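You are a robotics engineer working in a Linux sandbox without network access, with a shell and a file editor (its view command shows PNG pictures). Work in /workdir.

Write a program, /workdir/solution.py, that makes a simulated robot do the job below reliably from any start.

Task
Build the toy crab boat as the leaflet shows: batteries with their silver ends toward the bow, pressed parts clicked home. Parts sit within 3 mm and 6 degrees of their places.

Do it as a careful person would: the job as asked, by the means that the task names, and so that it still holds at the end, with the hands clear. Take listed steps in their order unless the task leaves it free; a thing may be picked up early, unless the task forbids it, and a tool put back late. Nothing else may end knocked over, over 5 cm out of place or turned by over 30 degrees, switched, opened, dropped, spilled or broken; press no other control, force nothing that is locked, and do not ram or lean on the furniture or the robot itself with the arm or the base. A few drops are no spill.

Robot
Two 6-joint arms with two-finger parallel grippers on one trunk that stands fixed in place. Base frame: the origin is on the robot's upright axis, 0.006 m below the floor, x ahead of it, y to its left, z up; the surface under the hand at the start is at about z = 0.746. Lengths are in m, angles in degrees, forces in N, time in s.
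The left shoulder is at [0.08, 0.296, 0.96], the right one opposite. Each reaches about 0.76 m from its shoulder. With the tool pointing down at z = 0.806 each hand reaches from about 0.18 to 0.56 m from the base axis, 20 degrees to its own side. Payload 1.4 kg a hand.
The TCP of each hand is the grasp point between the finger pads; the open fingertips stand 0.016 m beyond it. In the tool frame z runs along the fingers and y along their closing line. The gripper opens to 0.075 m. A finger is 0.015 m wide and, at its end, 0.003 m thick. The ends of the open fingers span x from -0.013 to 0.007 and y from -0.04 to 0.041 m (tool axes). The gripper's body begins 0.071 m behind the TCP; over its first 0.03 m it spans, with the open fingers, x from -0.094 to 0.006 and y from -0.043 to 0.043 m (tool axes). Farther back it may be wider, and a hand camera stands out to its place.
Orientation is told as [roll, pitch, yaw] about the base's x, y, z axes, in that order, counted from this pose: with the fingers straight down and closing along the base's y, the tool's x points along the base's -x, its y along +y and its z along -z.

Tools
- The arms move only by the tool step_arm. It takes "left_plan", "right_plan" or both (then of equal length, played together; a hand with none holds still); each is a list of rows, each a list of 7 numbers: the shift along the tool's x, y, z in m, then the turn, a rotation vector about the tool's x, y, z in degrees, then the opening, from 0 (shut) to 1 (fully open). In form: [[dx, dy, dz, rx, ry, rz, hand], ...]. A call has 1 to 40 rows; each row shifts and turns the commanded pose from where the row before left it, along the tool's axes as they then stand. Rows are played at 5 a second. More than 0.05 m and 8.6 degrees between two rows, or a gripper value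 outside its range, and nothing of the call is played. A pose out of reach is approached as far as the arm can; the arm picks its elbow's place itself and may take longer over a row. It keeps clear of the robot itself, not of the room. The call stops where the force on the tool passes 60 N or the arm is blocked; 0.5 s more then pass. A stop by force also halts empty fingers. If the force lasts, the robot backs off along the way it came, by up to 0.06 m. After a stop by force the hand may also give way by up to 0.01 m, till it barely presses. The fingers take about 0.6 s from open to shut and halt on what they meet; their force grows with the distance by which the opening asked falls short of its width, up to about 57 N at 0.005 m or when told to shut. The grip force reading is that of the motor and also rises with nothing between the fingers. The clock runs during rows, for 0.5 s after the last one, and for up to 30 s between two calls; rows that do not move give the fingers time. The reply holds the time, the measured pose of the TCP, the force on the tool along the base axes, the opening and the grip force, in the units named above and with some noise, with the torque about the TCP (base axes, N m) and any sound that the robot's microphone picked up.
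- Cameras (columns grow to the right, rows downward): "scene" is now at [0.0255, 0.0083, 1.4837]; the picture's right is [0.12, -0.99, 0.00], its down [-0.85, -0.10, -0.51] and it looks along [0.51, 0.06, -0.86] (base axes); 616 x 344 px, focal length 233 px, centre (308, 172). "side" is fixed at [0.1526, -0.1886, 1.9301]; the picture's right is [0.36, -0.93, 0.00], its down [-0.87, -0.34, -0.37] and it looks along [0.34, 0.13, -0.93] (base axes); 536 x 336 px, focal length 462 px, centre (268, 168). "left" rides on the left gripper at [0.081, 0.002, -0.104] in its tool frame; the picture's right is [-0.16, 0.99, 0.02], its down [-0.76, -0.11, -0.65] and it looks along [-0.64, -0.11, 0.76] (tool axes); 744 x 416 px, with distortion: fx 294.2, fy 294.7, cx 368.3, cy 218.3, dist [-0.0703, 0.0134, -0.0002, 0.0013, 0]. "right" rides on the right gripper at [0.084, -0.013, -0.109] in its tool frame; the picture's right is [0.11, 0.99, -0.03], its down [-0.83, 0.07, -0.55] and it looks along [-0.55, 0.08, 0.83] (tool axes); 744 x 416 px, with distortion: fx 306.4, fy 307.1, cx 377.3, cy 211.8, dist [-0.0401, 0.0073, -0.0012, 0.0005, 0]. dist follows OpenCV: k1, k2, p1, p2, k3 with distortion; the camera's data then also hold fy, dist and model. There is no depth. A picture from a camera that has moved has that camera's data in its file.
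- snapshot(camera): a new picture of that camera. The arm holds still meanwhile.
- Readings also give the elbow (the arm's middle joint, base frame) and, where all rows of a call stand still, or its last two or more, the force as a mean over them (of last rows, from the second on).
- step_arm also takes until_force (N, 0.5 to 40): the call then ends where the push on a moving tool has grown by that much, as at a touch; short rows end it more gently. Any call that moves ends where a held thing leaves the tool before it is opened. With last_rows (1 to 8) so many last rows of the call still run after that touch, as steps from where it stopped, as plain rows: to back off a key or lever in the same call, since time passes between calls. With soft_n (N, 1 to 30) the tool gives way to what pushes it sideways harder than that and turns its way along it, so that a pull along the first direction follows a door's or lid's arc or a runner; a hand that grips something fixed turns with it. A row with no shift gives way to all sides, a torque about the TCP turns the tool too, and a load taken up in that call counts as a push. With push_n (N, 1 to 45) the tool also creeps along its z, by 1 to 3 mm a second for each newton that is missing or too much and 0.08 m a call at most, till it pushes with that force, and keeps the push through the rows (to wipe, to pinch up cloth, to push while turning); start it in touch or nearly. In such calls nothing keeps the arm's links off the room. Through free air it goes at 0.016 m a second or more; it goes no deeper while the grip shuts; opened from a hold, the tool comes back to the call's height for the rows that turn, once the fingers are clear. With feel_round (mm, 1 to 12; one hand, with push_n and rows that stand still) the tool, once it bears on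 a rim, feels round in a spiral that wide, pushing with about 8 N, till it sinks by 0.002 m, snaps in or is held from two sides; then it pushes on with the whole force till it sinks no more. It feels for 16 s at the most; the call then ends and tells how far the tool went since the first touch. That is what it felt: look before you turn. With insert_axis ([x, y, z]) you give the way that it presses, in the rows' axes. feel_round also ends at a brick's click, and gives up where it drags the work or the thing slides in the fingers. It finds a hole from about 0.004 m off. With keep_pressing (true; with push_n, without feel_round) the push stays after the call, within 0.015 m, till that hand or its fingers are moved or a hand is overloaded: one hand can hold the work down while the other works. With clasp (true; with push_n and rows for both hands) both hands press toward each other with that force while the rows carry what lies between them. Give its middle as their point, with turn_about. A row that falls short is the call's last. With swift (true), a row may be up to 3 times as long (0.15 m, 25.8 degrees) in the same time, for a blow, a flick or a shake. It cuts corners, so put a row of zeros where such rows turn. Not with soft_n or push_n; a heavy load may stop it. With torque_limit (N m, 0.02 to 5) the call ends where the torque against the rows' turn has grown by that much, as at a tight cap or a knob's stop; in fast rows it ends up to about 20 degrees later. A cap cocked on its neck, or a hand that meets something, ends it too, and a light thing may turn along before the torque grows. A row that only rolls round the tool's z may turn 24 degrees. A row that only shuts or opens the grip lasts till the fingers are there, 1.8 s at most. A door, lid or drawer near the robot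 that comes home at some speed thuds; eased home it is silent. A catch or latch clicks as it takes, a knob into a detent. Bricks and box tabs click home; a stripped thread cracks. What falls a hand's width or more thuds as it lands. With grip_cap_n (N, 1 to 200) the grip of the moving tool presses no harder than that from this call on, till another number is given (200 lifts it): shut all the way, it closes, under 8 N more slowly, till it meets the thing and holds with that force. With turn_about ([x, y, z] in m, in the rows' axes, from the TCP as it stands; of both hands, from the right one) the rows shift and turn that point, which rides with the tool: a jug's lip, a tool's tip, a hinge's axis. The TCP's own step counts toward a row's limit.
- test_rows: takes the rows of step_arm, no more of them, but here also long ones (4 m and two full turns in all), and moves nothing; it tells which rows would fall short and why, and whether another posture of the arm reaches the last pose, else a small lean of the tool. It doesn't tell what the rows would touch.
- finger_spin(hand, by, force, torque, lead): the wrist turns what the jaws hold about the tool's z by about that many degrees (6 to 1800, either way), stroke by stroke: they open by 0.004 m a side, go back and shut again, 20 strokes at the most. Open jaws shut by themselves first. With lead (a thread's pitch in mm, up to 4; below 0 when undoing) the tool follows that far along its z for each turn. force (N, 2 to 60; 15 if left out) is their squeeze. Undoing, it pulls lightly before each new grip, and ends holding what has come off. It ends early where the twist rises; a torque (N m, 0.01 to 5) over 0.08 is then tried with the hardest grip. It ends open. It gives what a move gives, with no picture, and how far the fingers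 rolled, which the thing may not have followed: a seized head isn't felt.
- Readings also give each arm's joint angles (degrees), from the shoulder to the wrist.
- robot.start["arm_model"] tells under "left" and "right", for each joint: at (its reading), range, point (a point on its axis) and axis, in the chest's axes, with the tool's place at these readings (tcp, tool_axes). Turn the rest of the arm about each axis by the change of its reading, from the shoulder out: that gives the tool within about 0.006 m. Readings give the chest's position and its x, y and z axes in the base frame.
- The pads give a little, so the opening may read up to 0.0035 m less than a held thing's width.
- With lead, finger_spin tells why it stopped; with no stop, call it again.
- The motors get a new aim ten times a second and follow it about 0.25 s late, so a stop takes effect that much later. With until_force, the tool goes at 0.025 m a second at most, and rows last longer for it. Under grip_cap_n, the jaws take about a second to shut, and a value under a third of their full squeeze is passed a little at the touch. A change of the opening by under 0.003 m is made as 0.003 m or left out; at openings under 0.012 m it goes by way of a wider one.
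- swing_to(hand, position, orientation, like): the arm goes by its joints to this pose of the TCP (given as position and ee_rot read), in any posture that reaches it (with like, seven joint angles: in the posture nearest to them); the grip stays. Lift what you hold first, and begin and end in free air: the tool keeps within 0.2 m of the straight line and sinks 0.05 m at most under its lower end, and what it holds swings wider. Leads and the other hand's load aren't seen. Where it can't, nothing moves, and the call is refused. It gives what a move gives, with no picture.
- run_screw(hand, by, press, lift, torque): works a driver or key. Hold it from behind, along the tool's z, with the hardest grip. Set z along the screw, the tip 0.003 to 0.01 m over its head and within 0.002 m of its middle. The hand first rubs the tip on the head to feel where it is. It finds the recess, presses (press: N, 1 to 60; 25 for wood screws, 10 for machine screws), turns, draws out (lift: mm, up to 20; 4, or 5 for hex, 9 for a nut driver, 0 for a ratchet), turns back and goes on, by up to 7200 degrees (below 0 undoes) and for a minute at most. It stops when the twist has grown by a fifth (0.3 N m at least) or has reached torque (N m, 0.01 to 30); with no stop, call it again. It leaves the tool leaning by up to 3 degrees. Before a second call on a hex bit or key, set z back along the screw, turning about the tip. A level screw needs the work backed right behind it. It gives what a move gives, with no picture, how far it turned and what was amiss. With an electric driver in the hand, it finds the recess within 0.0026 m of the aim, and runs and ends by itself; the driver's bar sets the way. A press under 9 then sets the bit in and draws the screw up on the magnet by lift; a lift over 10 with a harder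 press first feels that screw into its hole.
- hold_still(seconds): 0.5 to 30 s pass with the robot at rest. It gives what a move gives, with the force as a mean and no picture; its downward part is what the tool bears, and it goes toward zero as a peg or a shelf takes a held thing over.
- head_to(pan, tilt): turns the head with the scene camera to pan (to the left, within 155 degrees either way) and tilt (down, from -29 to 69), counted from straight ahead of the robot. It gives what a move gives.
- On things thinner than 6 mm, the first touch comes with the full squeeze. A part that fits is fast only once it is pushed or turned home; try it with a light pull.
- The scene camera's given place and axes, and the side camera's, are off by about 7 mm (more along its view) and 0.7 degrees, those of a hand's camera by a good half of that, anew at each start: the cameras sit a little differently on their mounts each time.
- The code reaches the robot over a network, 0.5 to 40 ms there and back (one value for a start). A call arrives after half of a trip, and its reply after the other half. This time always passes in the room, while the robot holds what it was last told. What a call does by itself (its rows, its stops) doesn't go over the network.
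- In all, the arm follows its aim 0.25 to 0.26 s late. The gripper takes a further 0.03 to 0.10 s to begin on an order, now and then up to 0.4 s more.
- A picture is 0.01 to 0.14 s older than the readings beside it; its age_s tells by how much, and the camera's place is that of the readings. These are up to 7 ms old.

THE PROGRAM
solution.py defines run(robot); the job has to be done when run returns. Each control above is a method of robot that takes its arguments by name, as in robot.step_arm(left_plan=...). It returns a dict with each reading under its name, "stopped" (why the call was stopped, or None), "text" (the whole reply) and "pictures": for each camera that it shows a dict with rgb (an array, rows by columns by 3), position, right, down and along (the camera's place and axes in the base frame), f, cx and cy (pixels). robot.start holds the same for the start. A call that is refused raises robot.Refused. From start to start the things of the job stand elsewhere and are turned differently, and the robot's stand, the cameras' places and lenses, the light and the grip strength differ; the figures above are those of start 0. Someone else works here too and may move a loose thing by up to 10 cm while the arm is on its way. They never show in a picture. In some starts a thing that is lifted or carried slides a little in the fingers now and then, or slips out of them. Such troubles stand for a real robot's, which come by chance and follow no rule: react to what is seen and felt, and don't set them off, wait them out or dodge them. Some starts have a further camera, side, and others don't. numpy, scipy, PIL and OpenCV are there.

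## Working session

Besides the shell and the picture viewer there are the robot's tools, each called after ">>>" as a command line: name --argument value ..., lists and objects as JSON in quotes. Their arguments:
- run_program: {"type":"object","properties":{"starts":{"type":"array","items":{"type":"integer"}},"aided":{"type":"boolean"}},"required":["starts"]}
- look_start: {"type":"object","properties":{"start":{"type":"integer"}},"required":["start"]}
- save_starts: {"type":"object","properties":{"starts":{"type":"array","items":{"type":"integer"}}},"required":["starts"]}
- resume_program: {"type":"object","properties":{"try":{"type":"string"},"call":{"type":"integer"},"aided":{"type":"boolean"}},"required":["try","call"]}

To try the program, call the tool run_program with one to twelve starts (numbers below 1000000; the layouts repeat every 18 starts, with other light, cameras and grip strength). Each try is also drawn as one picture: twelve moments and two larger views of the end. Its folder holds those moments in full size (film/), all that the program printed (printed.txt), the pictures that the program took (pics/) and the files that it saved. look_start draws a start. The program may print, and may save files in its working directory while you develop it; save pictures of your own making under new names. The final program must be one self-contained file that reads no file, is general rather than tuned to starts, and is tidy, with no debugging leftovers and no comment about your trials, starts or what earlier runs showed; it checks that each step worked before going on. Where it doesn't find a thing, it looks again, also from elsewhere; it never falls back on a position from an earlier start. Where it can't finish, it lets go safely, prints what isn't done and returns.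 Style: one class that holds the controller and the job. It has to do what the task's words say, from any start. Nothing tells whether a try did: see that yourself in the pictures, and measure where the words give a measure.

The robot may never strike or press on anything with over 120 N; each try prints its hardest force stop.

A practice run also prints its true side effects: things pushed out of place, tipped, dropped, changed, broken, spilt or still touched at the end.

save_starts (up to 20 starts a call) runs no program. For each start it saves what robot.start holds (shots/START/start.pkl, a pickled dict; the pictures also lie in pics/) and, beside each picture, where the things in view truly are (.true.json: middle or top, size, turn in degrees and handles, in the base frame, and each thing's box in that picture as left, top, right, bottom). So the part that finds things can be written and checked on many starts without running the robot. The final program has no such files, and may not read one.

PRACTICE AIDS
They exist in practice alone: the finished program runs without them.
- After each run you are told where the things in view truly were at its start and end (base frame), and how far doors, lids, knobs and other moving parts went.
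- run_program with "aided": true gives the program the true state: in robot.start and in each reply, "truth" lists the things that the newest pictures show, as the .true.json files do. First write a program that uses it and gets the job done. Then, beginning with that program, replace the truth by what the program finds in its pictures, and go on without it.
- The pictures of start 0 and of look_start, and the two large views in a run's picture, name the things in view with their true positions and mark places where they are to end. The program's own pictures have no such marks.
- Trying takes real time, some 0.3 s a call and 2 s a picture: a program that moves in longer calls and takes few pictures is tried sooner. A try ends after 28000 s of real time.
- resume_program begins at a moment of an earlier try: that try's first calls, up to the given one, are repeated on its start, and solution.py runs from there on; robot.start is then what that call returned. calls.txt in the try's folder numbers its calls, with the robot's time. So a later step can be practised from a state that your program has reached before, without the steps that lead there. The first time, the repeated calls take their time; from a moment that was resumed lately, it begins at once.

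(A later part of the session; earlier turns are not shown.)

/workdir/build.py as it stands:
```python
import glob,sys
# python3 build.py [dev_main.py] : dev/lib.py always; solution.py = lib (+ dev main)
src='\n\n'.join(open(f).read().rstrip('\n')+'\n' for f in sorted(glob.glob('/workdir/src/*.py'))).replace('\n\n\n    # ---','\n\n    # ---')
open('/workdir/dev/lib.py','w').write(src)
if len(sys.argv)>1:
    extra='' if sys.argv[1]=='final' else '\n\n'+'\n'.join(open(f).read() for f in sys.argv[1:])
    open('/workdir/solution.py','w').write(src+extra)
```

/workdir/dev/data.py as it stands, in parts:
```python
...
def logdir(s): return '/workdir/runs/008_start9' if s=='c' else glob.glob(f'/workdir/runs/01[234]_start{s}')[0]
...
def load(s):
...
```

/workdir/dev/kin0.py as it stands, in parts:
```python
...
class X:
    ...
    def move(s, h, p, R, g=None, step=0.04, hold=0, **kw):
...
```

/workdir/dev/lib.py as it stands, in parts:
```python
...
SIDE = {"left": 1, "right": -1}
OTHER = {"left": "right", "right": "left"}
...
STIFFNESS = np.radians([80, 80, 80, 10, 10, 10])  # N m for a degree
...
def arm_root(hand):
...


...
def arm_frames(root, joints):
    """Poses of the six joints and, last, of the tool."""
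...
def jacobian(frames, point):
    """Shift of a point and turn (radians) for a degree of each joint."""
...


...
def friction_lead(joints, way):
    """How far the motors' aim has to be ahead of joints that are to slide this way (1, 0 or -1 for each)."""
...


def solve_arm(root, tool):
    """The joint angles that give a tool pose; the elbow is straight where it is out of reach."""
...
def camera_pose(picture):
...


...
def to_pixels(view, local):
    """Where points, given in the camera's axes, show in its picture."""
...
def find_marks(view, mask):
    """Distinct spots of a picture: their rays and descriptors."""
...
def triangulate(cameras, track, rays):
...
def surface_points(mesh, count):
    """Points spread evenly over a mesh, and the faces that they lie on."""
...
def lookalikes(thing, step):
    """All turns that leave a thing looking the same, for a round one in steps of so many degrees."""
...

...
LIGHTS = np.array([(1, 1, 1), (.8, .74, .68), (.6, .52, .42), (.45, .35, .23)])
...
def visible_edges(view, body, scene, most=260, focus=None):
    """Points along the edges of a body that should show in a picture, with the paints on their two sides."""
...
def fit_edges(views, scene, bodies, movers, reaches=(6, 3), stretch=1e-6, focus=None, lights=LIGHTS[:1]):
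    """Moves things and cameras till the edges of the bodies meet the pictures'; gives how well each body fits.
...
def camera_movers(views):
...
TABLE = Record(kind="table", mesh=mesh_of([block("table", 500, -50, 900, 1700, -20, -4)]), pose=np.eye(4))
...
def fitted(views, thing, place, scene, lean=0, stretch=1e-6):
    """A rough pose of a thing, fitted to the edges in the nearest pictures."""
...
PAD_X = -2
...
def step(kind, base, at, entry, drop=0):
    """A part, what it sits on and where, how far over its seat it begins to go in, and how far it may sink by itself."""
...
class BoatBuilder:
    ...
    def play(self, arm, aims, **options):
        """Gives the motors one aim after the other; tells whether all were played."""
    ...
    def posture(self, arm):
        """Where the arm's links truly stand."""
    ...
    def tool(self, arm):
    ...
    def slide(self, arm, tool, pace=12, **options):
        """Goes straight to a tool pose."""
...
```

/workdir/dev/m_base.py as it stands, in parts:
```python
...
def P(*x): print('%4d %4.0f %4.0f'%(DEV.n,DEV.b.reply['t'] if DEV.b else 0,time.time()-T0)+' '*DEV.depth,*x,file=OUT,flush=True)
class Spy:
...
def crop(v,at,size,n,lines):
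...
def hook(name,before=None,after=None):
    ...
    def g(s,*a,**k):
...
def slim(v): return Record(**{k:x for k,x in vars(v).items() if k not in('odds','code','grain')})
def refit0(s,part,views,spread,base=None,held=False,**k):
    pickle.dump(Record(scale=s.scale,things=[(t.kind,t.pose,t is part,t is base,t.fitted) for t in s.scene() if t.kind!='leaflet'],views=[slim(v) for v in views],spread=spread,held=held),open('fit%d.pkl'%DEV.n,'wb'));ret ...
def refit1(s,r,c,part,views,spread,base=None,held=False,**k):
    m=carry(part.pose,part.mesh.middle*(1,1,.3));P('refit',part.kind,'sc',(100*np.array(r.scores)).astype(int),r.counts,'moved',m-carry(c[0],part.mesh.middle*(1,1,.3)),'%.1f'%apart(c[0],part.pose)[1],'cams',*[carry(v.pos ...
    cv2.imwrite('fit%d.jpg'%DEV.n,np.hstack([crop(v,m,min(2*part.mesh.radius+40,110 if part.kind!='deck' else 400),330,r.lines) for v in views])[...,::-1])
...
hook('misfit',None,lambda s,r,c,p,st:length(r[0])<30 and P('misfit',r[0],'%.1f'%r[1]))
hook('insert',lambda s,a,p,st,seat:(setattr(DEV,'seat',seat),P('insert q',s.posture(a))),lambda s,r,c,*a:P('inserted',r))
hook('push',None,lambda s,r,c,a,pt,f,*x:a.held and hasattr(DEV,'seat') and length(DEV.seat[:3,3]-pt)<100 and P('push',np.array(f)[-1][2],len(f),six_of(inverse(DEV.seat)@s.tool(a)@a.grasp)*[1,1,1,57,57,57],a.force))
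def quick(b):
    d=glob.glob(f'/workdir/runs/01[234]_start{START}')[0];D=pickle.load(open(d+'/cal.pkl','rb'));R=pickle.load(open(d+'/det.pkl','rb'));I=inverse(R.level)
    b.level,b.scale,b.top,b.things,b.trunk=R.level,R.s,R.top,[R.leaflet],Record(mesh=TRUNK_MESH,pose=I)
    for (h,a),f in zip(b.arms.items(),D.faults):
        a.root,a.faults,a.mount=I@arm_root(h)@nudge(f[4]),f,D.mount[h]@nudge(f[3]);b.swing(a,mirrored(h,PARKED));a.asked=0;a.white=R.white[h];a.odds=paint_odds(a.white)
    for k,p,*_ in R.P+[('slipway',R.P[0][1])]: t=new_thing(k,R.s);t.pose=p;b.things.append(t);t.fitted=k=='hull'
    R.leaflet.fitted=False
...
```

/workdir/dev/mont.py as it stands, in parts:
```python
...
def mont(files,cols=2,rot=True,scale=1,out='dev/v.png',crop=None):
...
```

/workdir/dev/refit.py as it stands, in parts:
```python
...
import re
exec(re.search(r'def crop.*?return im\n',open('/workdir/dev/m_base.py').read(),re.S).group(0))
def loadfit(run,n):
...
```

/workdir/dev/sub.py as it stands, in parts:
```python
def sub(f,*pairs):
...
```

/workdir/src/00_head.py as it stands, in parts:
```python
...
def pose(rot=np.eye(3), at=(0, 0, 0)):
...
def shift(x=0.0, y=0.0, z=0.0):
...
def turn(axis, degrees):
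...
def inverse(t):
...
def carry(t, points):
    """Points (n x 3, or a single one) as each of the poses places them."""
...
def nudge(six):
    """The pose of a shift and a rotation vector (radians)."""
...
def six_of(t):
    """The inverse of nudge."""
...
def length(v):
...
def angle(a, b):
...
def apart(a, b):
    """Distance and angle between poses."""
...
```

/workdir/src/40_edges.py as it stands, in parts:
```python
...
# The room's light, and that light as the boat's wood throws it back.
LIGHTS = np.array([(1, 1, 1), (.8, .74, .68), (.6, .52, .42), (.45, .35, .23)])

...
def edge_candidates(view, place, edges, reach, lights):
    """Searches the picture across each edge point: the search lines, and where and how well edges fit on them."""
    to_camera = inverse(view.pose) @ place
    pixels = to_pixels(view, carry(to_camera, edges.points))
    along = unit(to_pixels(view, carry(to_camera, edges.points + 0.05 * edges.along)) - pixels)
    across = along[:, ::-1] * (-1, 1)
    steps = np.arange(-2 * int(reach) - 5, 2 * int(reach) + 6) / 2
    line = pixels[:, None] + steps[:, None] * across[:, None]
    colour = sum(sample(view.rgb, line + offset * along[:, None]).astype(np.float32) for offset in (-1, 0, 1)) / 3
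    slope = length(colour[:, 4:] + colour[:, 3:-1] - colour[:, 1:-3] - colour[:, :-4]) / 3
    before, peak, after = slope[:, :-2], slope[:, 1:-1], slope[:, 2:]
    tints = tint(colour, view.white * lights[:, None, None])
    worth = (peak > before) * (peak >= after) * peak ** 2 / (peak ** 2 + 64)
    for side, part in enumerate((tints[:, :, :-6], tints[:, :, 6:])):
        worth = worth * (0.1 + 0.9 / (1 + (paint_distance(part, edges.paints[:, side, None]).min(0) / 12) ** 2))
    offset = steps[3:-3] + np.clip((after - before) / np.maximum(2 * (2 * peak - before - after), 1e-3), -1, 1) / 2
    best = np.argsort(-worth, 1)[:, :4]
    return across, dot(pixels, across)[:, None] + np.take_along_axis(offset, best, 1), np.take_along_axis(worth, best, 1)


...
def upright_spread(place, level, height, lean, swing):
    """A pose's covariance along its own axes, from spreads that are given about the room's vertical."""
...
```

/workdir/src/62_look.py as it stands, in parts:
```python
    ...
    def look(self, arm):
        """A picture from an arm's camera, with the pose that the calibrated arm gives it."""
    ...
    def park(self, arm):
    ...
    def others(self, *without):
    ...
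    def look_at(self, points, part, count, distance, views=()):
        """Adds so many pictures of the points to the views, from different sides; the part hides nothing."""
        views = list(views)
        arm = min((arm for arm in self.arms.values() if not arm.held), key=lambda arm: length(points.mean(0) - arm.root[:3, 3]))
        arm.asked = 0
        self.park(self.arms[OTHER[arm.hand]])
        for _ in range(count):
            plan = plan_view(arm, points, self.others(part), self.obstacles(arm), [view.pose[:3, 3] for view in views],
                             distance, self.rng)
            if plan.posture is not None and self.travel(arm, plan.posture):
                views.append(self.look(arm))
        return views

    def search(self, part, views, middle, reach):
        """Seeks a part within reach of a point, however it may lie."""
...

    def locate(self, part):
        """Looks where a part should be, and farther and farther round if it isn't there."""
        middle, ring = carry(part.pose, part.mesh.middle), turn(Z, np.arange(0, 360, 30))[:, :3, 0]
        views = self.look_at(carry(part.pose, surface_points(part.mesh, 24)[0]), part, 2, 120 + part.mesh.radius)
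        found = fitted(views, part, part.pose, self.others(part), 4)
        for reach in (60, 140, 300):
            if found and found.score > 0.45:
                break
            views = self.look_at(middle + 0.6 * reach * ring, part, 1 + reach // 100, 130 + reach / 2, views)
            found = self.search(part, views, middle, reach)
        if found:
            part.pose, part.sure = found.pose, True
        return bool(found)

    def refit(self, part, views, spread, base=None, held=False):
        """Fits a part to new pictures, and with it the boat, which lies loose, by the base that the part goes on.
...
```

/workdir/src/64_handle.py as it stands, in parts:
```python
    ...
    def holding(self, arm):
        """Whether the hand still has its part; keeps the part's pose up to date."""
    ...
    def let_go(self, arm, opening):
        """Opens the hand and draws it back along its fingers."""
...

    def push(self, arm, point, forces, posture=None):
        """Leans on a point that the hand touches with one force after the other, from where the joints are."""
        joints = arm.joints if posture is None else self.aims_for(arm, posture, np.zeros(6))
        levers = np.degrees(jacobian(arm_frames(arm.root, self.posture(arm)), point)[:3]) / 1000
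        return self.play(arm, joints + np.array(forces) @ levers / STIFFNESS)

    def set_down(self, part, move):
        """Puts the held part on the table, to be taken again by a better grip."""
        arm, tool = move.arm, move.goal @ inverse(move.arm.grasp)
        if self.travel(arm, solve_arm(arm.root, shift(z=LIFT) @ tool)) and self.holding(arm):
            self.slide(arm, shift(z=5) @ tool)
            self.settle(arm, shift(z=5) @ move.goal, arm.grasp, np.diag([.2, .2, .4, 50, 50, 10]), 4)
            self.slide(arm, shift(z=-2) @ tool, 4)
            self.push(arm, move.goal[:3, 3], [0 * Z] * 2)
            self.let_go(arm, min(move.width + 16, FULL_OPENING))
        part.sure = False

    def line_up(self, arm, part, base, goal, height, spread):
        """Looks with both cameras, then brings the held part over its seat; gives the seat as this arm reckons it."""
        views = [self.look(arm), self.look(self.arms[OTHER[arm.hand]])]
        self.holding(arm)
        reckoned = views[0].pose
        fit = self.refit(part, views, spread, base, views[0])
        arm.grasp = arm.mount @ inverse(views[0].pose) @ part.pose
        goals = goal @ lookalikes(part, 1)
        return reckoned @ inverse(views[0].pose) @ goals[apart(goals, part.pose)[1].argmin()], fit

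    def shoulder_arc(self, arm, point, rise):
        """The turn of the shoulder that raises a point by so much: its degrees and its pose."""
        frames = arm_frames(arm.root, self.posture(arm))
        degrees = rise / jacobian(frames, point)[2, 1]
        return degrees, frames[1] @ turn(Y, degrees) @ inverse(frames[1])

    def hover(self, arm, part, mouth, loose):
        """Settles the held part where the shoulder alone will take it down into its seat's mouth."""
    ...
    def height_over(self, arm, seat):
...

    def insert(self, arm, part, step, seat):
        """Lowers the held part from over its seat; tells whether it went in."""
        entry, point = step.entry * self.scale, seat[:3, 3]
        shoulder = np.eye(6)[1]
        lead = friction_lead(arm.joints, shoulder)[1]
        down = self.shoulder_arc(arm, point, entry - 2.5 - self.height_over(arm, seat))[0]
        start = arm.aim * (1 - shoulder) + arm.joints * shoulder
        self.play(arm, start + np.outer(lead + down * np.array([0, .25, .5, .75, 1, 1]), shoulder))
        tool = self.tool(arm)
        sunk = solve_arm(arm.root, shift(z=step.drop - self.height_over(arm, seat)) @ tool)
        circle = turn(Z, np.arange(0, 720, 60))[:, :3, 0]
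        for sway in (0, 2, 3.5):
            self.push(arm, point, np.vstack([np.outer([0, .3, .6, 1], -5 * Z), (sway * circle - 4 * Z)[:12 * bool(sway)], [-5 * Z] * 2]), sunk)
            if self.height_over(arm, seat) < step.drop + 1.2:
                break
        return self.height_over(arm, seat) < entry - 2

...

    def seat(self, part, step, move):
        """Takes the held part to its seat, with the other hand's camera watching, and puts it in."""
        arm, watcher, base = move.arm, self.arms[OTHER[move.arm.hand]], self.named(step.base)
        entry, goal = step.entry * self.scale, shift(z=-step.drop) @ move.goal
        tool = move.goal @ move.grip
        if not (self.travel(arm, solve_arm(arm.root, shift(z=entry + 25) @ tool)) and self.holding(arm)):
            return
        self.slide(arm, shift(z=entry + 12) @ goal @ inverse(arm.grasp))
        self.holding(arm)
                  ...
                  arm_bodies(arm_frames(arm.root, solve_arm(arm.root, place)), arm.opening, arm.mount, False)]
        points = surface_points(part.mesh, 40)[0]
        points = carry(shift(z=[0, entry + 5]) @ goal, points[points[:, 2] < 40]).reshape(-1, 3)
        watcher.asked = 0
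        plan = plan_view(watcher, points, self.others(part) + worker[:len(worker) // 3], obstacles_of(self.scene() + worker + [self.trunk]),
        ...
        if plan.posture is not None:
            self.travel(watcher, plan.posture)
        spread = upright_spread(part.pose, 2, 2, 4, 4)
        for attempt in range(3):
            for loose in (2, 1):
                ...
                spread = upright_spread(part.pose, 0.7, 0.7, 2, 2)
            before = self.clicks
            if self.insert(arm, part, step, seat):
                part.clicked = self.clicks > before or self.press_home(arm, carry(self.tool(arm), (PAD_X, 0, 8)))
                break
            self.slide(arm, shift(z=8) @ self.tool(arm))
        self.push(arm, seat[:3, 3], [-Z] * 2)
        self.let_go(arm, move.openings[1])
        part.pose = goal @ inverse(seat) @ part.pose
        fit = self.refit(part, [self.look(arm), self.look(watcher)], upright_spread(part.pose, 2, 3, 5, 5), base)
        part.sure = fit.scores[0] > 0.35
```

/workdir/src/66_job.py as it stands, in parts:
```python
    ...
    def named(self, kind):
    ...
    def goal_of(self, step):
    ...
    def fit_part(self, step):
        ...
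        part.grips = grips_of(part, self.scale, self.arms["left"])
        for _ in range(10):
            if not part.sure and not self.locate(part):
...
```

View /workdir/dev/v.png

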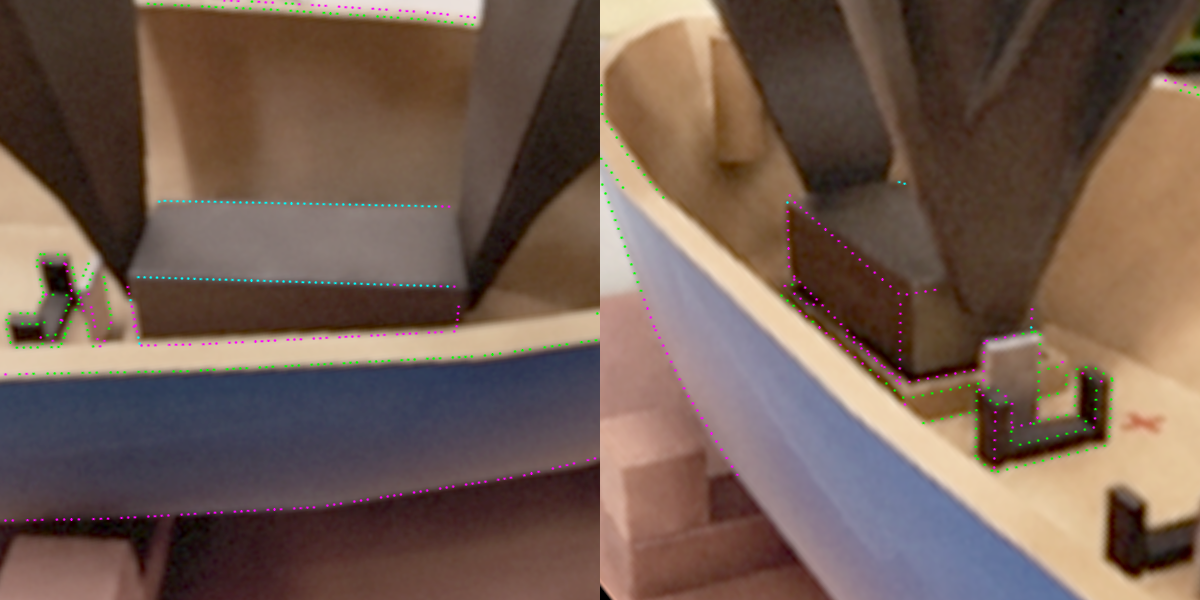

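```bash
cd /workdir/dev; cat > /tmp/e.py <<'E'
import sys;sys.path.insert(0,'/workdir/dev')
from sub import sub
sub('src/40_edges.py','peak ** 2 / (peak ** 2 + 64)','peak ** 2 / (peak ** 2 + (2.5 + length(colour[:, 3:-3]) / 45) ** 2)',
'(.45, .35, .23)])','(.45, .33, .2)])')
sub('src/62_look.py',('    def locate','    def refit'),'''    def inspect(self, part, place):
        """Takes two close looks at a place where a part may lie, and fits the part to them."""
        part.pose = place
        views = self.look_at(carry(place, surface_points(part.mesh, 24)[0]), part, 2, 120 + part.mesh.radius)
        found = fitted(views, part, place, self.others(part), 4)
        part.pose, part.sure = found.pose, found.score > 0.42
        return views

    def locate(self, part):
        """Looks where a part should be, and farther and farther round if it isn't there."""
        place, ring = part.pose, turn(Z, np.arange(0, 360, 30))[:, :3, 0]
        middle, views = carry(place, part.mesh.middle), self.inspect(part, place)
        for reach in (40, 140, 300):
            if not part.sure:
                part.pose = place
                views = self.look_at(middle + 0.6 * reach * ring, part, 1 + reach // 100, 130 + reach / 2, views)
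                found = self.search(part, views, middle, reach)
                views += self.inspect(part, found.pose) if found else []
        if not part.sure:
            part.pose = place
        return part.sure

''')
sub('src/64_handle.py',
'''        self.park(self.arms[OTHER[arm.hand]])
        arm.asked = move.openings[0]''','''        self.park(self.arms[OTHER[arm.hand]])
        arm.asked = move.openings[0]''',
('    def push','    def set_down'),'''    def push(self, arm, point, forces, aim=None):
        """Leans on a point that the hand touches with one force after the other, on top of an aim."""
        levers = np.degrees(jacobian(arm_frames(arm.root, self.posture(arm)), point)[:3]) / 1000
        return self.play(arm, (arm.joints if aim is None else aim) + np.array(forces) @ levers / STIFFNESS)

''',
('    def line_up','    def shoulder_arc'),'''    def line_up(self, arm, part, step):
        """Sees with both cameras how the part lies in the hand; gives its seat as this arm reckons it."""
        views = [self.look(arm), self.look(self.arms[OTHER[arm.hand]])]
        self.holding(arm)
        reckoned, into = views[0].pose, np.kron(np.eye(2), arm.grasp[:3, :3].T)
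        spread = into @ np.diag([2, 0.5, 2, *np.radians([1.2, 4, 1.2])]) ** 2 @ into.T
        fit = self.refit(part, views, spread, self.named(step.base), True)
        arm.grasp = arm.mount @ inverse(views[0].pose) @ part.pose
        goals = self.goal_of(step) @ lookalikes(part, 1)
        return reckoned @ inverse(views[0].pose) @ goals[apart(goals, part.pose)[1].argmin()], fit

''',
('    def insert','    def seat'),'''    def bow(self, arm, point, rise):
        """Raises or lowers a point by the shoulder alone, so that the other joints stay stuck where they are."""
        shoulder, degrees = np.eye(6)[1], self.shoulder_arc(arm, point, rise)[0]
        lead = friction_lead(arm.joints, np.sign(degrees))[1]
        start = arm.aim * (1 - shoulder) + arm.joints * shoulder
        self.play(arm, start + np.outer(lead + degrees * np.array([0, .25, .5, .75, 1, 1]), shoulder))

    def insert(self, arm, part, step, seat):
        """Lowers the held part from over its seat; tells whether it went in."""
        entry, point = step.entry * self.scale, seat[:3, 3]
        self.bow(arm, point, entry - 4 - self.height_over(arm, seat))
        if self.height_over(arm, seat) > entry - 2:
            self.push(arm, point, np.outer([1, 2, 2], -Z), arm.aim)
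        if self.height_over(arm, seat) > entry - 1.5:
            return False
        if self.height_over(arm, seat) > step.drop + 2:
            self.slide(arm, shift(z=step.drop - self.height_over(arm, seat)) @ self.tool(arm), 3)
        return True

    def press_home(self, arm, point):
        """Presses harder and harder, till something clicks."""
        before, aim, last = self.clicks, arm.aim, 0
        for force in (3, 7, 12, 18, 26, 36):
            if self.clicks == before:
                self.push(arm, point, np.outer([*np.linspace(last, force, 4), force], -Z), aim)
                last = force
        self.push(arm, point, np.outer(np.linspace(last, 0, 5), -Z), aim)
        return self.clicks > before

''',
('        spread = upright_spread(part.pose, 2, 2, 4, 4)',None),'''        before = self.clicks
        for attempt in range(5):
            for loose in (2, 1)[attempt > 0:]:
                seat, fit = self.line_up(arm, part, step)
                self.hover(arm, part, shift(*self.rng.normal(0, 0.12 * attempt, 2), entry - 0.5) @ seat, loose)
            if self.insert(arm, part, step, seat) or attempt == 4:
                part.clicked = self.clicks > before or self.press_home(arm, carry(self.tool(arm), (PAD_X, 0, 8)))
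                break
            self.bow(arm, seat[:3, 3], 5)
        self.push(arm, seat[:3, 3], [-Z] * 2)
        self.let_go(arm, move.openings[1])
        fit = self.refit(part, [self.look(arm), self.look(watcher)], upright_spread(part.pose, 2, 3, 5, 5), base)
        part.sure = fit.scores[0] > 0.3
''')
sub('dev/m_base.py',("hook('insert'","def quick"),'''def off(s,a): return six_of(inverse(DEV.seat)@s.tool(a)@a.grasp)*[1,1,1,57,57,57]
hook('insert',lambda s,a,p,st,seat:setattr(DEV,'seat',seat),lambda s,r,c,a,p,st,seat:P('inserted',r,off(s,a),'entry %.1f'%(st.entry*s.scale)))
DEV.z=[]
hook('push',None,lambda s,r,c,a,pt,f,*x:a.held and hasattr(DEV,'seat') and DEV.z.append(off(s,a)[2]))
hook('press_home',lambda s,*a:DEV.z.clear(),lambda s,r,c,a,*x:P('pressed',r,np.array(DEV.z),'op %.1f'%a.opening))
''',
"P('refit',part.kind,'sc',","P('refit',")
sub('dev/m_q.py','NSTEP=2','NSTEP=17')
sub('src/66_job.py','for _ in range(10):','for _ in range(5):')
E
python3 /tmp/e.py; cd ..; python3 build.py dev/m_base.py dev/m_q.py
```

```text
(no output)
```

>>> run_program --starts '[14,16]' --aided true

```text
start 14: the program ran to its end; ended at 407 s after 179 calls; force stops 0; side effects: none; picture: runs/020_start14/film.png
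truly, at the start (base frame, m): ballast bar middle [0.505, -0.33, 0.755], turned 43.0 degrees; toy creel middle [0.407, 0.25, 0.761], turned -125.0 degrees; toy creel middle [0.346, 0.171, 0.761], turned -41.0 degrees; fish hatch middle [0.569, -0.482, 0.758], turned 83.0 degrees; winch drum middle [0.606, 0.256, 0.759], turned -107.0 degrees; wheelhouse middle [0.769, -0.444, 0.769], turned 71.0 degrees; smoke stack middle [0.423, -0.4, 0.765], turned 73.0 degrees; boat mast middle [0.604, 0.446, 0.815], turned 121.0 degrees; life ring middle [0.644, -0.479, 0.752], turned -60.0 degrees; boat rudder middle [0.638, 0.113, 0.769], turned -82.0 degrees; battery middle [0.262, 0.088, 0.754], turned -7.0 degrees; battery middle [0.42, 0.143, 0.754], turned 30.0 degrees; boat motor middle [0.506, 0.444, 0.757], turned -114.0 degrees; boat deck middle [0.371, -0.185, 0.76], turned -86.0 degrees; cabin roof middle [0.377, 0.388, 0.759], turned 125.0 degrees; red side light middle [0.222, 0.285, 0.754], turned 62.0 degrees
truly, at the end (base frame, m): ballast bar middle [0.563, -0.154, 0.782], turned 102.0 degrees; toy creel middle [0.407, 0.25, 0.761], turned -125.0 degrees; toy creel middle [0.346, 0.171, 0.761], turned -41.0 degrees; fish hatch middle [0.569, -0.482, 0.758], turned 83.0 degrees; winch drum middle [0.606, 0.256, 0.759], turned -107.0 degrees; wheelhouse middle [0.769, -0.444, 0.769], turned 71.0 degrees; smoke stack middle [0.423, -0.4, 0.765], turned 73.0 degrees; boat mast middle [0.604, 0.446, 0.815], turned 121.0 degrees; life ring middle [0.644, -0.479, 0.752], turned -60.0 degrees; boat rudder middle [0.638, 0.113, 0.769], turned -82.0 degrees; battery middle [0.262, 0.088, 0.754], turned -7.0 degrees; battery middle [0.42, 0.143, 0.754], turned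 30.0 degrees; boat motor middle [0.525, 0.033, 0.783], turned -79.0 degrees; boat deck middle [0.371, -0.185, 0.76], turned -86.0 degrees; cabin roof middle [0.377, 0.388, 0.759], turned 125.0 degrees; green side light middle [0.429, -0.45, 0.754], turned 46.0 degrees

start 16: the program ran to its end; ended at 631 s after 275 calls; force stops 0; side effects: none; picture: runs/020_start16/film.png
truly, at the start (base frame, m): ballast bar middle [0.625, 0.119, 0.74], turned 162.0 degrees; toy creel middle [0.427, -0.417, 0.745], turned 104.0 degrees; toy creel middle [0.313, 0.117, 0.745], turned 131.0 degrees; fish hatch middle [0.393, -0.572, 0.742], turned 136.0 degrees; winch drum middle [0.631, 0.394, 0.743], turned 79.0 degrees; wheelhouse middle [0.676, -0.559, 0.753], turned -117.0 degrees; smoke stack middle [0.361, 0.075, 0.749], turned -173.0 degrees; boat mast middle [0.438, 0.295, 0.8], turned 51.0 degrees; life ring middle [0.616, -0.281, 0.737], turned 140.0 degrees; boat rudder middle [0.234, 0.257, 0.753], turned 112.0 degrees; battery middle [0.368, 0.375, 0.739], turned -167.0 degrees; battery middle [0.378, 0.31, 0.739], turned -74.0 degrees; boat motor middle [0.355, 0.175, 0.741], turned 112.0 degrees; boat deck middle [0.353, -0.143, 0.744], turned -90.0 degrees; cabin roof middle [0.683, 0.312, 0.743], turned -124.0 degrees; red side light middle [0.518, -0.577, 0.738], turned 110.0 degrees
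truly, at the end (base frame, m): ballast bar middle [0.515, -0.168, 0.766], turned 93.0 degrees; toy creel middle [0.427, -0.417, 0.745], turned 104.0 degrees; toy creel middle [0.313, 0.117, 0.745], turned 131.0 degrees; fish hatch middle [0.393, -0.572, 0.742], turned 136.0 degrees; winch drum middle [0.631, 0.394, 0.743], turned 79.0 degrees; wheelhouse middle [0.676, -0.559, 0.753], turned -117.0 degrees; smoke stack middle [0.361, 0.075, 0.749], turned -173.0 degrees; boat mast middle [0.438, 0.295, 0.8], turned 51.0 degrees; life ring middle [0.616, -0.281, 0.737], turned 140.0 degrees; boat rudder middle [0.234, 0.257, 0.753], turned 112.0 degrees; battery middle [0.368, 0.375, 0.739], turned -167.0 degrees; battery middle [0.378, 0.31, 0.739], turned -74.0 degrees; boat motor middle [0.513, 0.01, 0.772], turned -91.0 degrees; boat deck middle [0.353, -0.143, 0.744], turned -90.0 degrees; cabin roof middle [0.683, 0.312, 0.743], turned -124.0 degrees; red side light middle [0.518, -0.577, 0.738], turned 110.0 degrees
```

```bash
cd /workdir; cat > dev/lg <<'E'
#!/bin/bash
# lg RUN [from] [to]
awk -v a=${2:-0} -v b=${3:-99999} '$1+0>=a && $1+0<=b {$2="";$3="";print}' $(ls -d /workdir/runs/*$1 | tail -1)/log.txt | sed -E 's/ +/ /g; s/\[ /[/g; s/\. /  /g; s/ +/ /g; s/ ?\.?\]/]/g' | cut -c1-200
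E
chmod +x dev/lg; dev/lg 020_start14 0 150; echo; dev/lg 020_start16 0 125
```

```text
2 ===== ballast
2 pick ballast [501.8 -327.7 0.6] up[-0 -0 1] hd44 right c12 w55 op[70.8 61.8] tilt 21>20 to[559.8 -151.1 28.1]
4 refit [75] [150] moved [0.8 -0.2 -0.5] 1.1 cams
12 picked True op 54.8 33.0
17 refit [31 50] [179, 674] moved [-0.4 -0.1 0.5] 0.6 cams [-0.3 0.2 -0.3] [0.4 -0.3 1] [0.1 0.3 0.3]
23 refit [27 55] [243, 654] moved [0.2 0.1 -0.4] 0.3 cams [-0 -0 -0.3] [0.2 -0.2 1] [-0.3 -0.2 -0.2]
29 settle 6 1.0
30 inserted True [-0.3 1 1 1.1 0.2 -0.2] entry 5.1
37 pressed False [0.3 0 -0.8 -2.2 -5.7 -12.3 0.8] op 54.8
42 refit [45 51] [186, 729] moved [-0.1 -0.2 -1.8] 1.9 cams [-0.1 -0.4 -0.4] [0.3 0 0.7] [-0.8 0.2 0.1]
42 misfit [-0.4 0.5 0.1] 0.7
42 ===== ballast True
42 ===== motor
42 pick motor [492.5 440.7 -1] up[0.1 0 1] hd-115 left c17 w30 op[45.6 36.6] tilt 21>20 to[520.9 29.4 26.8]
45 refit [36] [131] moved [-0.1 0.8 -0] 3.6 cams
52 ! stopped in row 6 (left hand): the held thing left the tool; the commanded pose is now the measured one
55 picked False op 45.6 0.1
61 search 40 3 0.47
71 search 140 7 0.42
84 search 300 13 0.40
88 locate False [494.8 443.6 44] up[0.1 0 1] hd-118
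94 search 40 3 0.48
98 locate True [493.1 452.8 -2.3] up[0 -0 1] hd-116
98 pick motor [493.1 452.8 -2.3] up[0 -0 1] hd-116 left c17 w30 op[45.6 36.6] tilt 20>20 to[520.9 29.4 26.8]
100 refit [46] [132] moved [-0.4 0.8 0.7] 0.6 cams
109 settle 6 1.6
111 picked True op 29.7 32.8
116 refit [31 48] [172, 787] moved [1.7 -0 0.8] 1.5 cams [0.5 0.2 0.2] [-0.6 -0.1 -0.4] [0.2 -0.4 0.6]
122 refit [29 44] [147, 726] moved [1.3 0.4 -0.6] 5.5 cams [0.4 0.2 0.1] [-0.5 -0.2 -0.3] [0.3 -0 -0]
132 settle 10 1.8
133 inserted True [-0.4 -1.6 1.4 2.7 0.2 -0.8] entry 5.1
139 ! heard: snap
140 pressed False [0.4 -0.4 -1.7 -2.9 -7.5 -15.5 -0.3] op 29.7
145 refit [41 52] [157, 890] moved [0.5 -0.4 0.7] 5.5 cams [0.4 0.2 -0.5] [-0.6 -0.2 0] [-0.9 1.3 0.3]
145 misfit [0.3 -0.2 0.6] 5.7
145 pick motor [520 29.3 26.6] up[0.1 0 1] hd-82 left c17 w23 op[39.3 30.3] tilt 24>20 to[520.4 30.3 27.6]
148 refit [39] [69] moved [-1.8 2.7 -0.3] 5.4 cams

2 ===== ballast
2 pick ballast [610.1 133.7 -1.4] up[-0 -0 1] hd164 left c12 w24 op[40.1 31.1] tilt 25>25 to[260.4 192.9 0]
4 refit [75] [115] moved [-0.4 -1.1 -0.9] 0.8 cams
12 settle 6 2.0
14 picked True op 24.3 32.8
25 locate True [255.4 193.1 -1.1] up[0.1 -0 1] hd-112
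25 pick ballast [255.4 193.1 -1.1] up[0.1 -0 1] hd-112 right c13 w24 op[40.1 31.1] tilt 16>20 to[509.2 -156.6 28.1]
28 refit [59] [154] moved [-1.8 -3.7 1] 3.2 cams
35 picked True op 24.3 33.3
40 refit [47 51] [221, 589] moved [-0.8 4 0.5] 0.8 cams [-0.3 -0.5 -0.5] [0.5 0.3 0.8] [-0.6 -0.1 -0.3]
47 settle 7 1.1
49 refit [42 53] [215, 505] moved [-0.5 -0.3 -1.2] 1.1 cams [-0.4 -0.6 -0.6] [0.4 0.4 0.8] [-0.3 -0.2 0.1]
56 settle 7 1.3
57 inserted True [0.4 1.1 0.4 0.1 -0.4 0.2] entry 5.1
64 pressed False [-0.1 -0.4 -1.2 -2.1 -3.8 -10.8 0.2] op 24.3
69 refit [62 61] [190, 578] moved [0 -0.7 -1.7] 1.0 cams [-0.7 -0.2 -0.1] [0.6 0.1 0.2] [-0.1 0.4 -0.1]
69 misfit [-0.5 -0.3 0] 0.6
69 ===== ballast True
69 ===== motor
69 pick motor [335.7 187.2 -1.3] up[0 -0 1] hd114 left c10 w23 op[39.3 30.3] tilt 1>0 to[324.7 225.3 -0.5]
72 refit [59] [104] moved [-0.9 -0.1 -0.1] 1.3 cams
78 picked True op 23.7 36.7
90 search 40 3 None
94 search 140 5 0.40
107 search 300 11 0.41
111 locate True [320.4 224.9 -1.9] up[-0 -0 1] hd-102
111 pick motor [320.4 224.9 -1.9] up[-0 -0 1] hd-102 left c13 w23 op[39.3 30.3] tilt 9>10 to[494.3 27.1 27.4]
113 refit [56] [116] moved [0 0.6 -0.2] 0.3 cams
119 picked True op 23.7 32.8
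124 refit [23 36] [158, 909] moved [-0.3 -1.1 -3.4] 9.2 cams [-0.6 0.8 -1.9] [0.4 -0.3 0.9] [1.1 -0.8 -0.1]
```

```bash
cd /workdir; dev/lg 020_start16 125 200; cat > /tmp/a.py <<'E'
import sys;sys.path.insert(0,'/workdir/dev')
from refit import *
T=[]
for run,n in (('020_start14',45),('020_start14',100),('020_start14',122),('020_start14',145),('020_start16',72),('020_start16',113),('020_start16',124)):
  F=loadfit(run,n);r=F.b.refit(F.part,F.views,F.spread,F.base,F.held);m=carry(F.part.pose,F.part.mesh.middle*(1,1,.8))
  T+=[crop(v,m,60,300,r.lines) for v in F.views]
mont(T,5,False,1,'/workdir/dev/v.png')
E
python3 /tmp/a.py
```

```text
134 settle 10 2.6
136 refit [19 34] [189, 939] moved [-0.9 0.9 -1.2] 3.0 cams [-1.1 1.5 -1] [1.3 -1.3 0.4] [0.9 -1.1 -0.5]
146 settle 10 9.0
148 inserted False [2.7 3.8 5.5 2.9 -3.4 0.2] entry 5.1
151 refit [21 31] [199, 892] moved [-0.5 -1.3 -3.8] 1.5 cams [-1.1 1.7 -0.9] [1.5 -1.8 0.3] [0.1 -0.6 -0.1]
161 settle 10 11.7
163 inserted False [0.7 1.4 3.8 2.8 -1.9 0.1] entry 5.1
166 refit [17 28] [185, 912] moved [-0.2 0.9 -2.2] 4.8 cams [-0.2 2.2 -1.1] [0.7 -2.2 0.4] [-0.7 -0.5 0.2]
176 settle 10 8.4
178 inserted True [0.5 -0.3 3.1 4.7 -3.6 -0.5] entry 5.1
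183 ! left hand out of reach, approached as far as the arm can: row 2 (row 2: the arm would meet the other arm; short by 0.004 m and 0.0 degrees)
184 ! left hand out of reach, approached as far as the arm can: row 2 (row 2: the arm would meet the other arm; short by 0.014 m and 2.0 degrees)
185 pressed False [2.3 1.4 0.7 -1.3 -4.7 -3.3 25] op 23.7
190 refit [12 36] [219, 669] moved [0.5 -1.3 -0.4] 5.6 cams [-3.1 -0.1 1.6] [2.1 -0.5 -0.9] [1.1 1.5 -1.1]
197 search 40 3 0.61
```

View /workdir/dev/v.png

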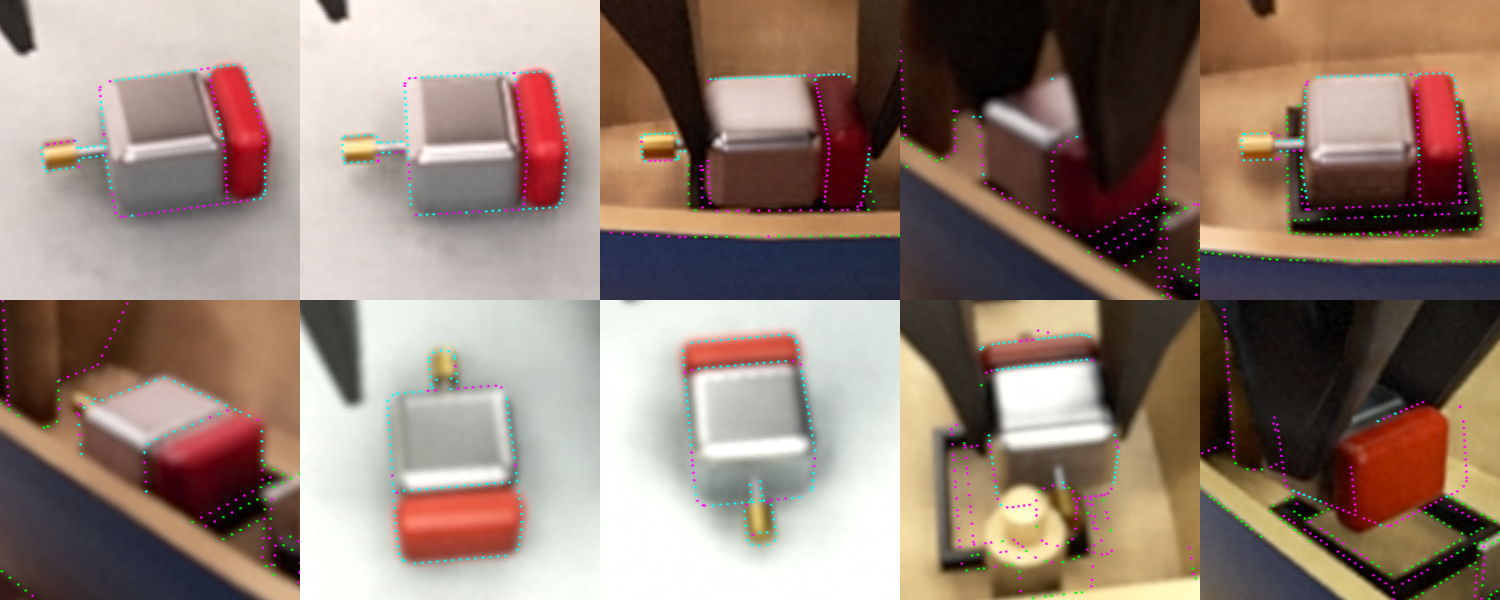

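```bash
cd /workdir; cat > /tmp/a.py <<'E'
import sys;sys.path.insert(0,'/workdir/dev')
from refit import *
F=loadfit('020_start16',124);T=[]
for v in F.views:
    im=v.rgb.copy()
    for b in [F.part,F.base]:
        for p in to_pixels(v,carry(inverse(v.pose)@b.pose,visible_edges(v,b,F.b.things,3000).points)): cv2.circle(im,(int(p[0]),int(p[1])),0,(0,255,255),-1)
    T.append(im)
mont(T,2,True,1,'/workdir/dev/v.png')
E
python3 /tmp/a.py; sed -n '118,128p' runs/020_start16/calls.txt | cut -c1-150
```

```text
118 275.0 s step_arm
119 276.9 s step_arm
120 283.8 s step_arm
121 285.3 s step_arm
122 293.6 s step_arm
123 293.6 s snapshot
124 293.6 s snapshot
125 294.9 s step_arm
126 296.1 s step_arm
127 297.2 s step_arm
128 298.3 s step_arm
```

View /workdir/dev/v.png

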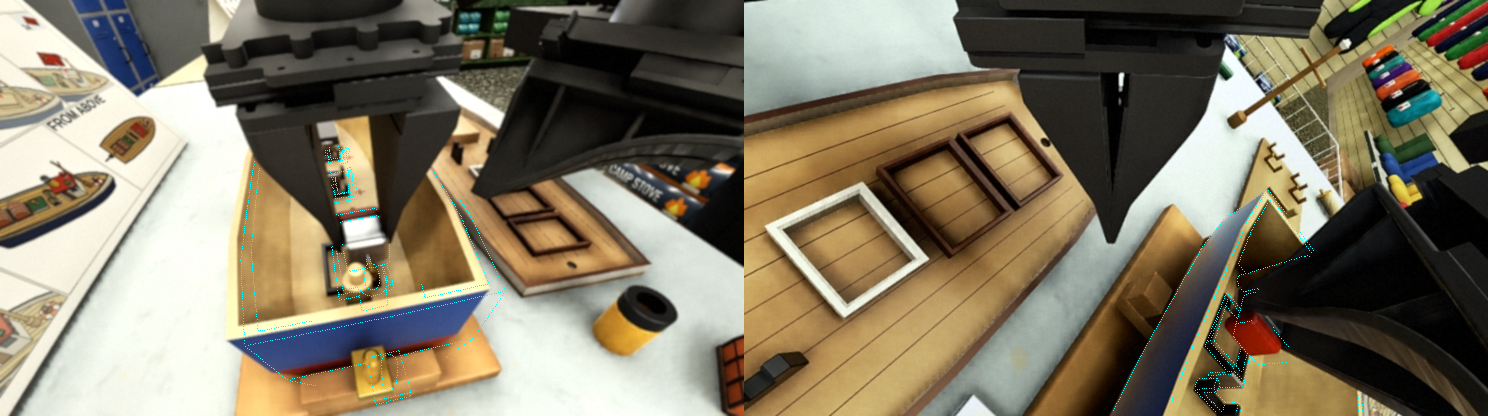

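```bash
cd /workdir; cat > /tmp/a.py <<'E'
import sys;sys.path.insert(0,'/workdir/dev')
from refit import *
C=Record(**pickle.load(open('/workdir/runs/020_start16/ck111.pkl','rb')))
for n in(124,136,151,166):
  F=loadfit('020_start16',n);Q=[]
  if n==124: H=F.base.pose
  F.base.pose=H
  for v,h in zip(F.views,('left','right')):
    a=C.arms[h];p=v.pose;v.slack=np.repeat([5,.02],3);r=fit_edges([v],F.b.things+[TABLE],[F.base],camera_movers([v]),(30,20,12,6,3),lights=LIGHTS)
    q=solve_arm(a.root,p@inverse(a.mount));Q.append(arm_frames(a.root,q));print(n,h,'%.2f'%r.scores[0],q,solve_arm(a.root,v.pose@inverse(a.mount))-q)
  if n==124:
    print(Q[0][2:,:3,3].round().tolist(),Q[1][2:,:3,3].round().tolist())
E
python3 /tmp/a.py; ls runs/020_start16/film
```

```text
124 left 0.39 [-32.85  68.85  38.6   68.16  -9.72 -52.16] [-0.27 -0.24  0.87  0.53  0.3   0.27]
124 right 0.52 [ 50.08  33.86 123.29 -10.61 -10.88  77.11] [-0.09 -0.4  -0.26  0.87  0.49 -0.18]
[[279.0, 156.0, 324.0], [491.0, 19.0, 311.0], [497.0, 17.0, 237.0], [497.0, 17.0, 237.0], [492.0, 30.0, 66.0]] [[159.0, -172.0, 450.0], [258.0, -57.0, 249.0], [286.0, -26.0, 187.0], [286.0, -26.0, 187.0], [394.0, -13.0, 54.0]]
136 left 0.43 [-33.8   71.92  33.1   70.31  -5.91 -52.52] [-0.37 -0.52  1.65  0.45  0.26  0.57]
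136 right 0.51 [ 50.07  33.86 123.28 -10.61 -10.86  77.16] [ 0.01 -0.39 -0.36  1.08  0.24 -0.29]
151 left 0.40 [-33.78  74.15  29.42  71.53  -6.11 -52.15] [-0.33 -2.13  4.79 -1.25  0.04  0.55]
151 right 0.49 [ 50.07  33.86 123.28 -10.61 -10.86  77.16] [ 0.05 -0.38 -0.4   1.12  0.16 -0.32]
166 left 0.19 [-34.54  76.95  23.83  75.82  -3.45 -51.53] [  0.14   5.6  -10.07   7.2   -1.12  -0.83]
166 right 0.49 [ 50.08  33.86 123.29 -10.64 -10.88  77.15] [-0.04 -0.42 -0.29  1.    0.35 -0.21]
00_0s.png
01_34s.png
02_64s.png
03_94s.png
04_119s.png
05_161s.png
06_208s.png
07_269s.png
08_333s.png
09_423s.png
10_532s.png
11_631s.png
```

```bash
cd /workdir; cat > dev/pnp.py <<'E'
from refit import *
def cloud(s):
    D=load(s);masks={h:1-cv2.dilate((np.percentile([v.rgb.max(2) for v in D.V if v.hand==h],80,axis=0)<110).astype(np.uint8),np.ones((13,13))) for h in SIDE}
    D.masks=masks;D.marks=[find_marks(v,masks.get(v.hand)) for v in D.V];pic,tr,rays=pickle.load(open(logdir(s)+'/sight.pkl','rb'));C=np.array([v.pose for v in D.V])
    P=triangulate(C[pic],tr,rays);L=carry(inverse(C)[pic],P[tr][:,None])[:,0];bad=np.bincount(tr,300*length(L[:,:2]/L[:,2:]-rays[:,:2])>1.2)>0
    D.at=[dict(zip(cKDTree(m[0]).query(rays[(pic==i)&~bad[tr]])[1],P[tr[(pic==i)&~bad[tr]]])) for i,m in enumerate(D.marks)];return D
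def pnp(D,v,h):
    m=find_marks(v,D.masks[h]);got={}
    for u,k,at in zip(D.V,D.marks,D.at):
        I=np.array(list(at));
        if len(I)<5: continue
        like=m[1]@k[1][I].T
        for a,b in zip(range(len(like)),like.argmax(1)):
            if like[a,b]>.93 and angle(carry(inverse(v.pose),at[I[b]]),m[0][a])<3 and like[a,b]>got.get(a,(0,))[0]: got[a]=like[a,b],at[I[b]]
    R=m[0][list(got)];P=np.array([g[1] for g in got.values()]);from scipy.optimize import least_squares as ls
    if len(P)<15: return v.pose,0
    def f(x): L=carry(inverse(v.pose@nudge(x)),P);return np.r_[300*(L[:,:2]/L[:,2:]-R[:,:2]).ravel(),x[:3]/6]
    r=ls(f,np.zeros(6),loss='cauchy',f_scale=3,x_scale=[1]*3+[.003]*3);r=ls(f,r.x,loss='cauchy',f_scale=.7,x_scale=[1]*3+[.003]*3);return v.pose@nudge(r.x),int((abs(r.fun)<1).sum()/2)
if __name__=='__main__':
  run=sys.argv[1];D=cloud(run.split('start')[1]);d=glob.glob('/workdir/runs/*'+run)[0];C=Record(**pickle.load(open(sorted(glob.glob(d+'/ck*.pkl'))[0],'rb')))
  for n in sys.argv[2:]:
    for v in loadfit(run,n).views:
        h=[h for h in SIDE if C.arms[h].white[0]==v.white[0] and C.arms[h].lens.focal[0]==v.focal[0]][0];a=C.arms[h];p,k=pnp(D,v,h);q=solve_arm(a.root,v.pose@inverse(a.mount))
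        print(n,h,k,q.round(),(solve_arm(a.root,p@inverse(a.mount))-q),(p@inverse(a.mount)-v.pose@inverse(a.mount))[:3,3].round(1))
E
python3 dev/pnp.py 020_start16 49 72 113 124 136
```

```text
49 right 0 [15. 55. 69. 54. 19. 79.] [0. 0. 0. 0. 0. 0.] [0. 0. 0.]
49 left 0 [-41.  40.  86.   8.  12. -20.] [0. 0. 0. 0. 0. 0.] [0. 0. 0.]
72 left 0 [-28.  25. 116.  41.  -0. -39.] [0. 0. 0. 0. 0. 0.] [0. 0. 0.]
113 left 0 [-17.  14. 130.  37. -10. -86.] [0. 0. 0. 0. 0. 0.] [0. 0. 0.]
124 left 0 [-33.  69.  39.  68. -10. -52.] [0. 0. 0. 0. 0. 0.] [0. 0. 0.]
124 right 0 [ 50.  34. 123. -11. -11.  77.] [0. 0. 0. 0. 0. 0.] [0. 0. 0.]
136 left 0 [-34.  72.  33.  70.  -6. -53.] [0. 0. 0. 0. 0. 0.] [0. 0. 0.]
136 right 0 [ 50.  34. 123. -11. -11.  77.] [0. 0. 0. 0. 0. 0.] [0. 0. 0.]
```

```bash
cd /workdir; sed -i 's/;p,k=pnp(D,v,h);/;p,k=pnp(D,Record(**{**vars(v),"pose":C.level@v.pose}),h);p=inverse(C.level)@p;/' dev/pnp.py; python3 dev/pnp.py 020_start16 49 72 113 124 136; python3 dev/pnp.py 020_start14 23 45 122 145
```

```text
49 right 0 [15. 55. 69. 54. 19. 79.] [-0. -0.  0. -0.  0.  0.] [-0. -0.  0.]
49 left 144 [-41.  40.  86.   8.  12. -20.] [ 0.14 -0.07 -0.11  0.05 -0.21 -0.12] [0.9 0.3 1.2]
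72 left 95 [-28.  25. 116.  41.  -0. -39.] [ 0.06  0.25 -0.42  0.11  0.12 -0.21] [ 1.9 -0.2  0.2]
113 left 0 [-17.  14. 130.  37. -10. -86.] [ 0. -0.  0. -0.  0.  0.] [-0.  0.  0.]
124 left 29 [-33.  69.  39.  68. -10. -52.] [-0.28 -2.75  6.15 -3.56  0.11  0.54] [-6.2  1.2 -3.3]
124 right 0 [ 50.  34. 123. -11. -11.  77.] [ 0. -0.  0.  0.  0. -0.] [-0.  0.  0.]
136 left 30 [-34.  72.  33.  70.  -6. -53.] [-0.16 -3.69  8.2  -4.56 -0.38  0.47] [-7.3  1.7 -4.1]
136 right 0 [ 50.  34. 123. -11. -11.  77.] [-0.  0.  0. -0.  0.  0.] [-0. -0.  0.]
23 right 0 [17. 57. 63. 42. -1. -4.] [-0.  0.  0.  0.  0.  0.] [ 0. -0.  0.]
23 left 0 [ -26.   57.   65.   38.  -41. -112.] [ 0.  0. -0.  0. -0.  0.] [0. 0. 0.]
45 left 0 [ 24.  44.  81.  48. -18. -46.] [ 0.  0. -0.  0. -0. -0.] [0. 0. 0.]
122 left 42 [-32.  64.  48.  55.  13.  42.] [ 0.07 -0.3   0.44 -0.15 -0.11 -0.15] [-0.4  0.7  0.6]
122 right 71 [ 17.  38.  90.  18.  20. -12.] [-0.3  -0.16  0.27  0.07  0.55  0.46] [-1.  -1.8  0.1]
145 left 50 [-33.  59.  46.  63.  13.  43.] [-0.02  0.23 -0.49  0.4  -0.07  0.06] [-0.2 -0.4  0.2]
145 right 65 [ 17.  38.  90.  18.  20. -12.] [-0.01  0.05 -0.4   0.63  0.1  -0.01] [-0.4  0.1  0.9]
```

```bash
cd /workdir; cat > /tmp/a.py <<'E'
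import sys,json;sys.path.insert(0,'/workdir/dev')
from refit import *
C=Record(**pickle.load(open('/workdir/runs/020_start16/ck111.pkl','rb')));D=load(16);a=C.arms['left'];print(a.faults[:4])
J=[(cv2.imread(f[:-4]+'png')[...,::-1],json.load(open(f))) for f in sorted(glob.glob('/workdir/runs/020_start16/pics/*left.json'))]
for n in(49,72,113,124,136):
  for v in loadfit('020_start16',n).views:
    for im,j in J:
      if abs(im[::9,::9].astype(int)-v.rgb[::9,::9]).mean()<.5:
        q=solve_arm(arm_root('left'),camera_pose(j)@inverse(D.mount['left']));print(n,q,solve_arm(a.root,v.pose@inverse(a.mount))-q,j.get('age_s'))
E
python3 /tmp/a.py
```

```text
[[ 2.04  0.52  0.17  4.   -1.11  1.32]
 [ 0.    0.06  0.    0.51  0.64  0.3 ]
 [-0.18 -0.11 -0.04 -0.05 -0.02 -0.05]
 [-0.3  -0.4  -5.04  0.    0.    0.  ]]
49 [-43.42  38.94  85.82   3.33  13.55 -21.13] [ 2.18  1.05  0.31  4.59 -1.12  1.33] 0.03
72 [-29.51  24.38 115.98  37.18   0.9  -40.56] [ 1.9   0.82  0.25  3.98 -1.05  1.42] 0.024
113 [-18.57  13.16 129.79  33.03  -9.37 -87.21] [ 1.85  0.94  0.22  4.03 -0.9   1.4 ] 0.038
124 [-34.7   67.53  38.31  64.04  -8.84 -53.56] [ 1.85  1.32  0.29  4.11 -0.88  1.4 ] 0.022
136 [-35.96  70.64  32.67  66.25  -5.   -53.88] [ 2.16  1.28  0.43  4.06 -0.92  1.36] 0.023
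```

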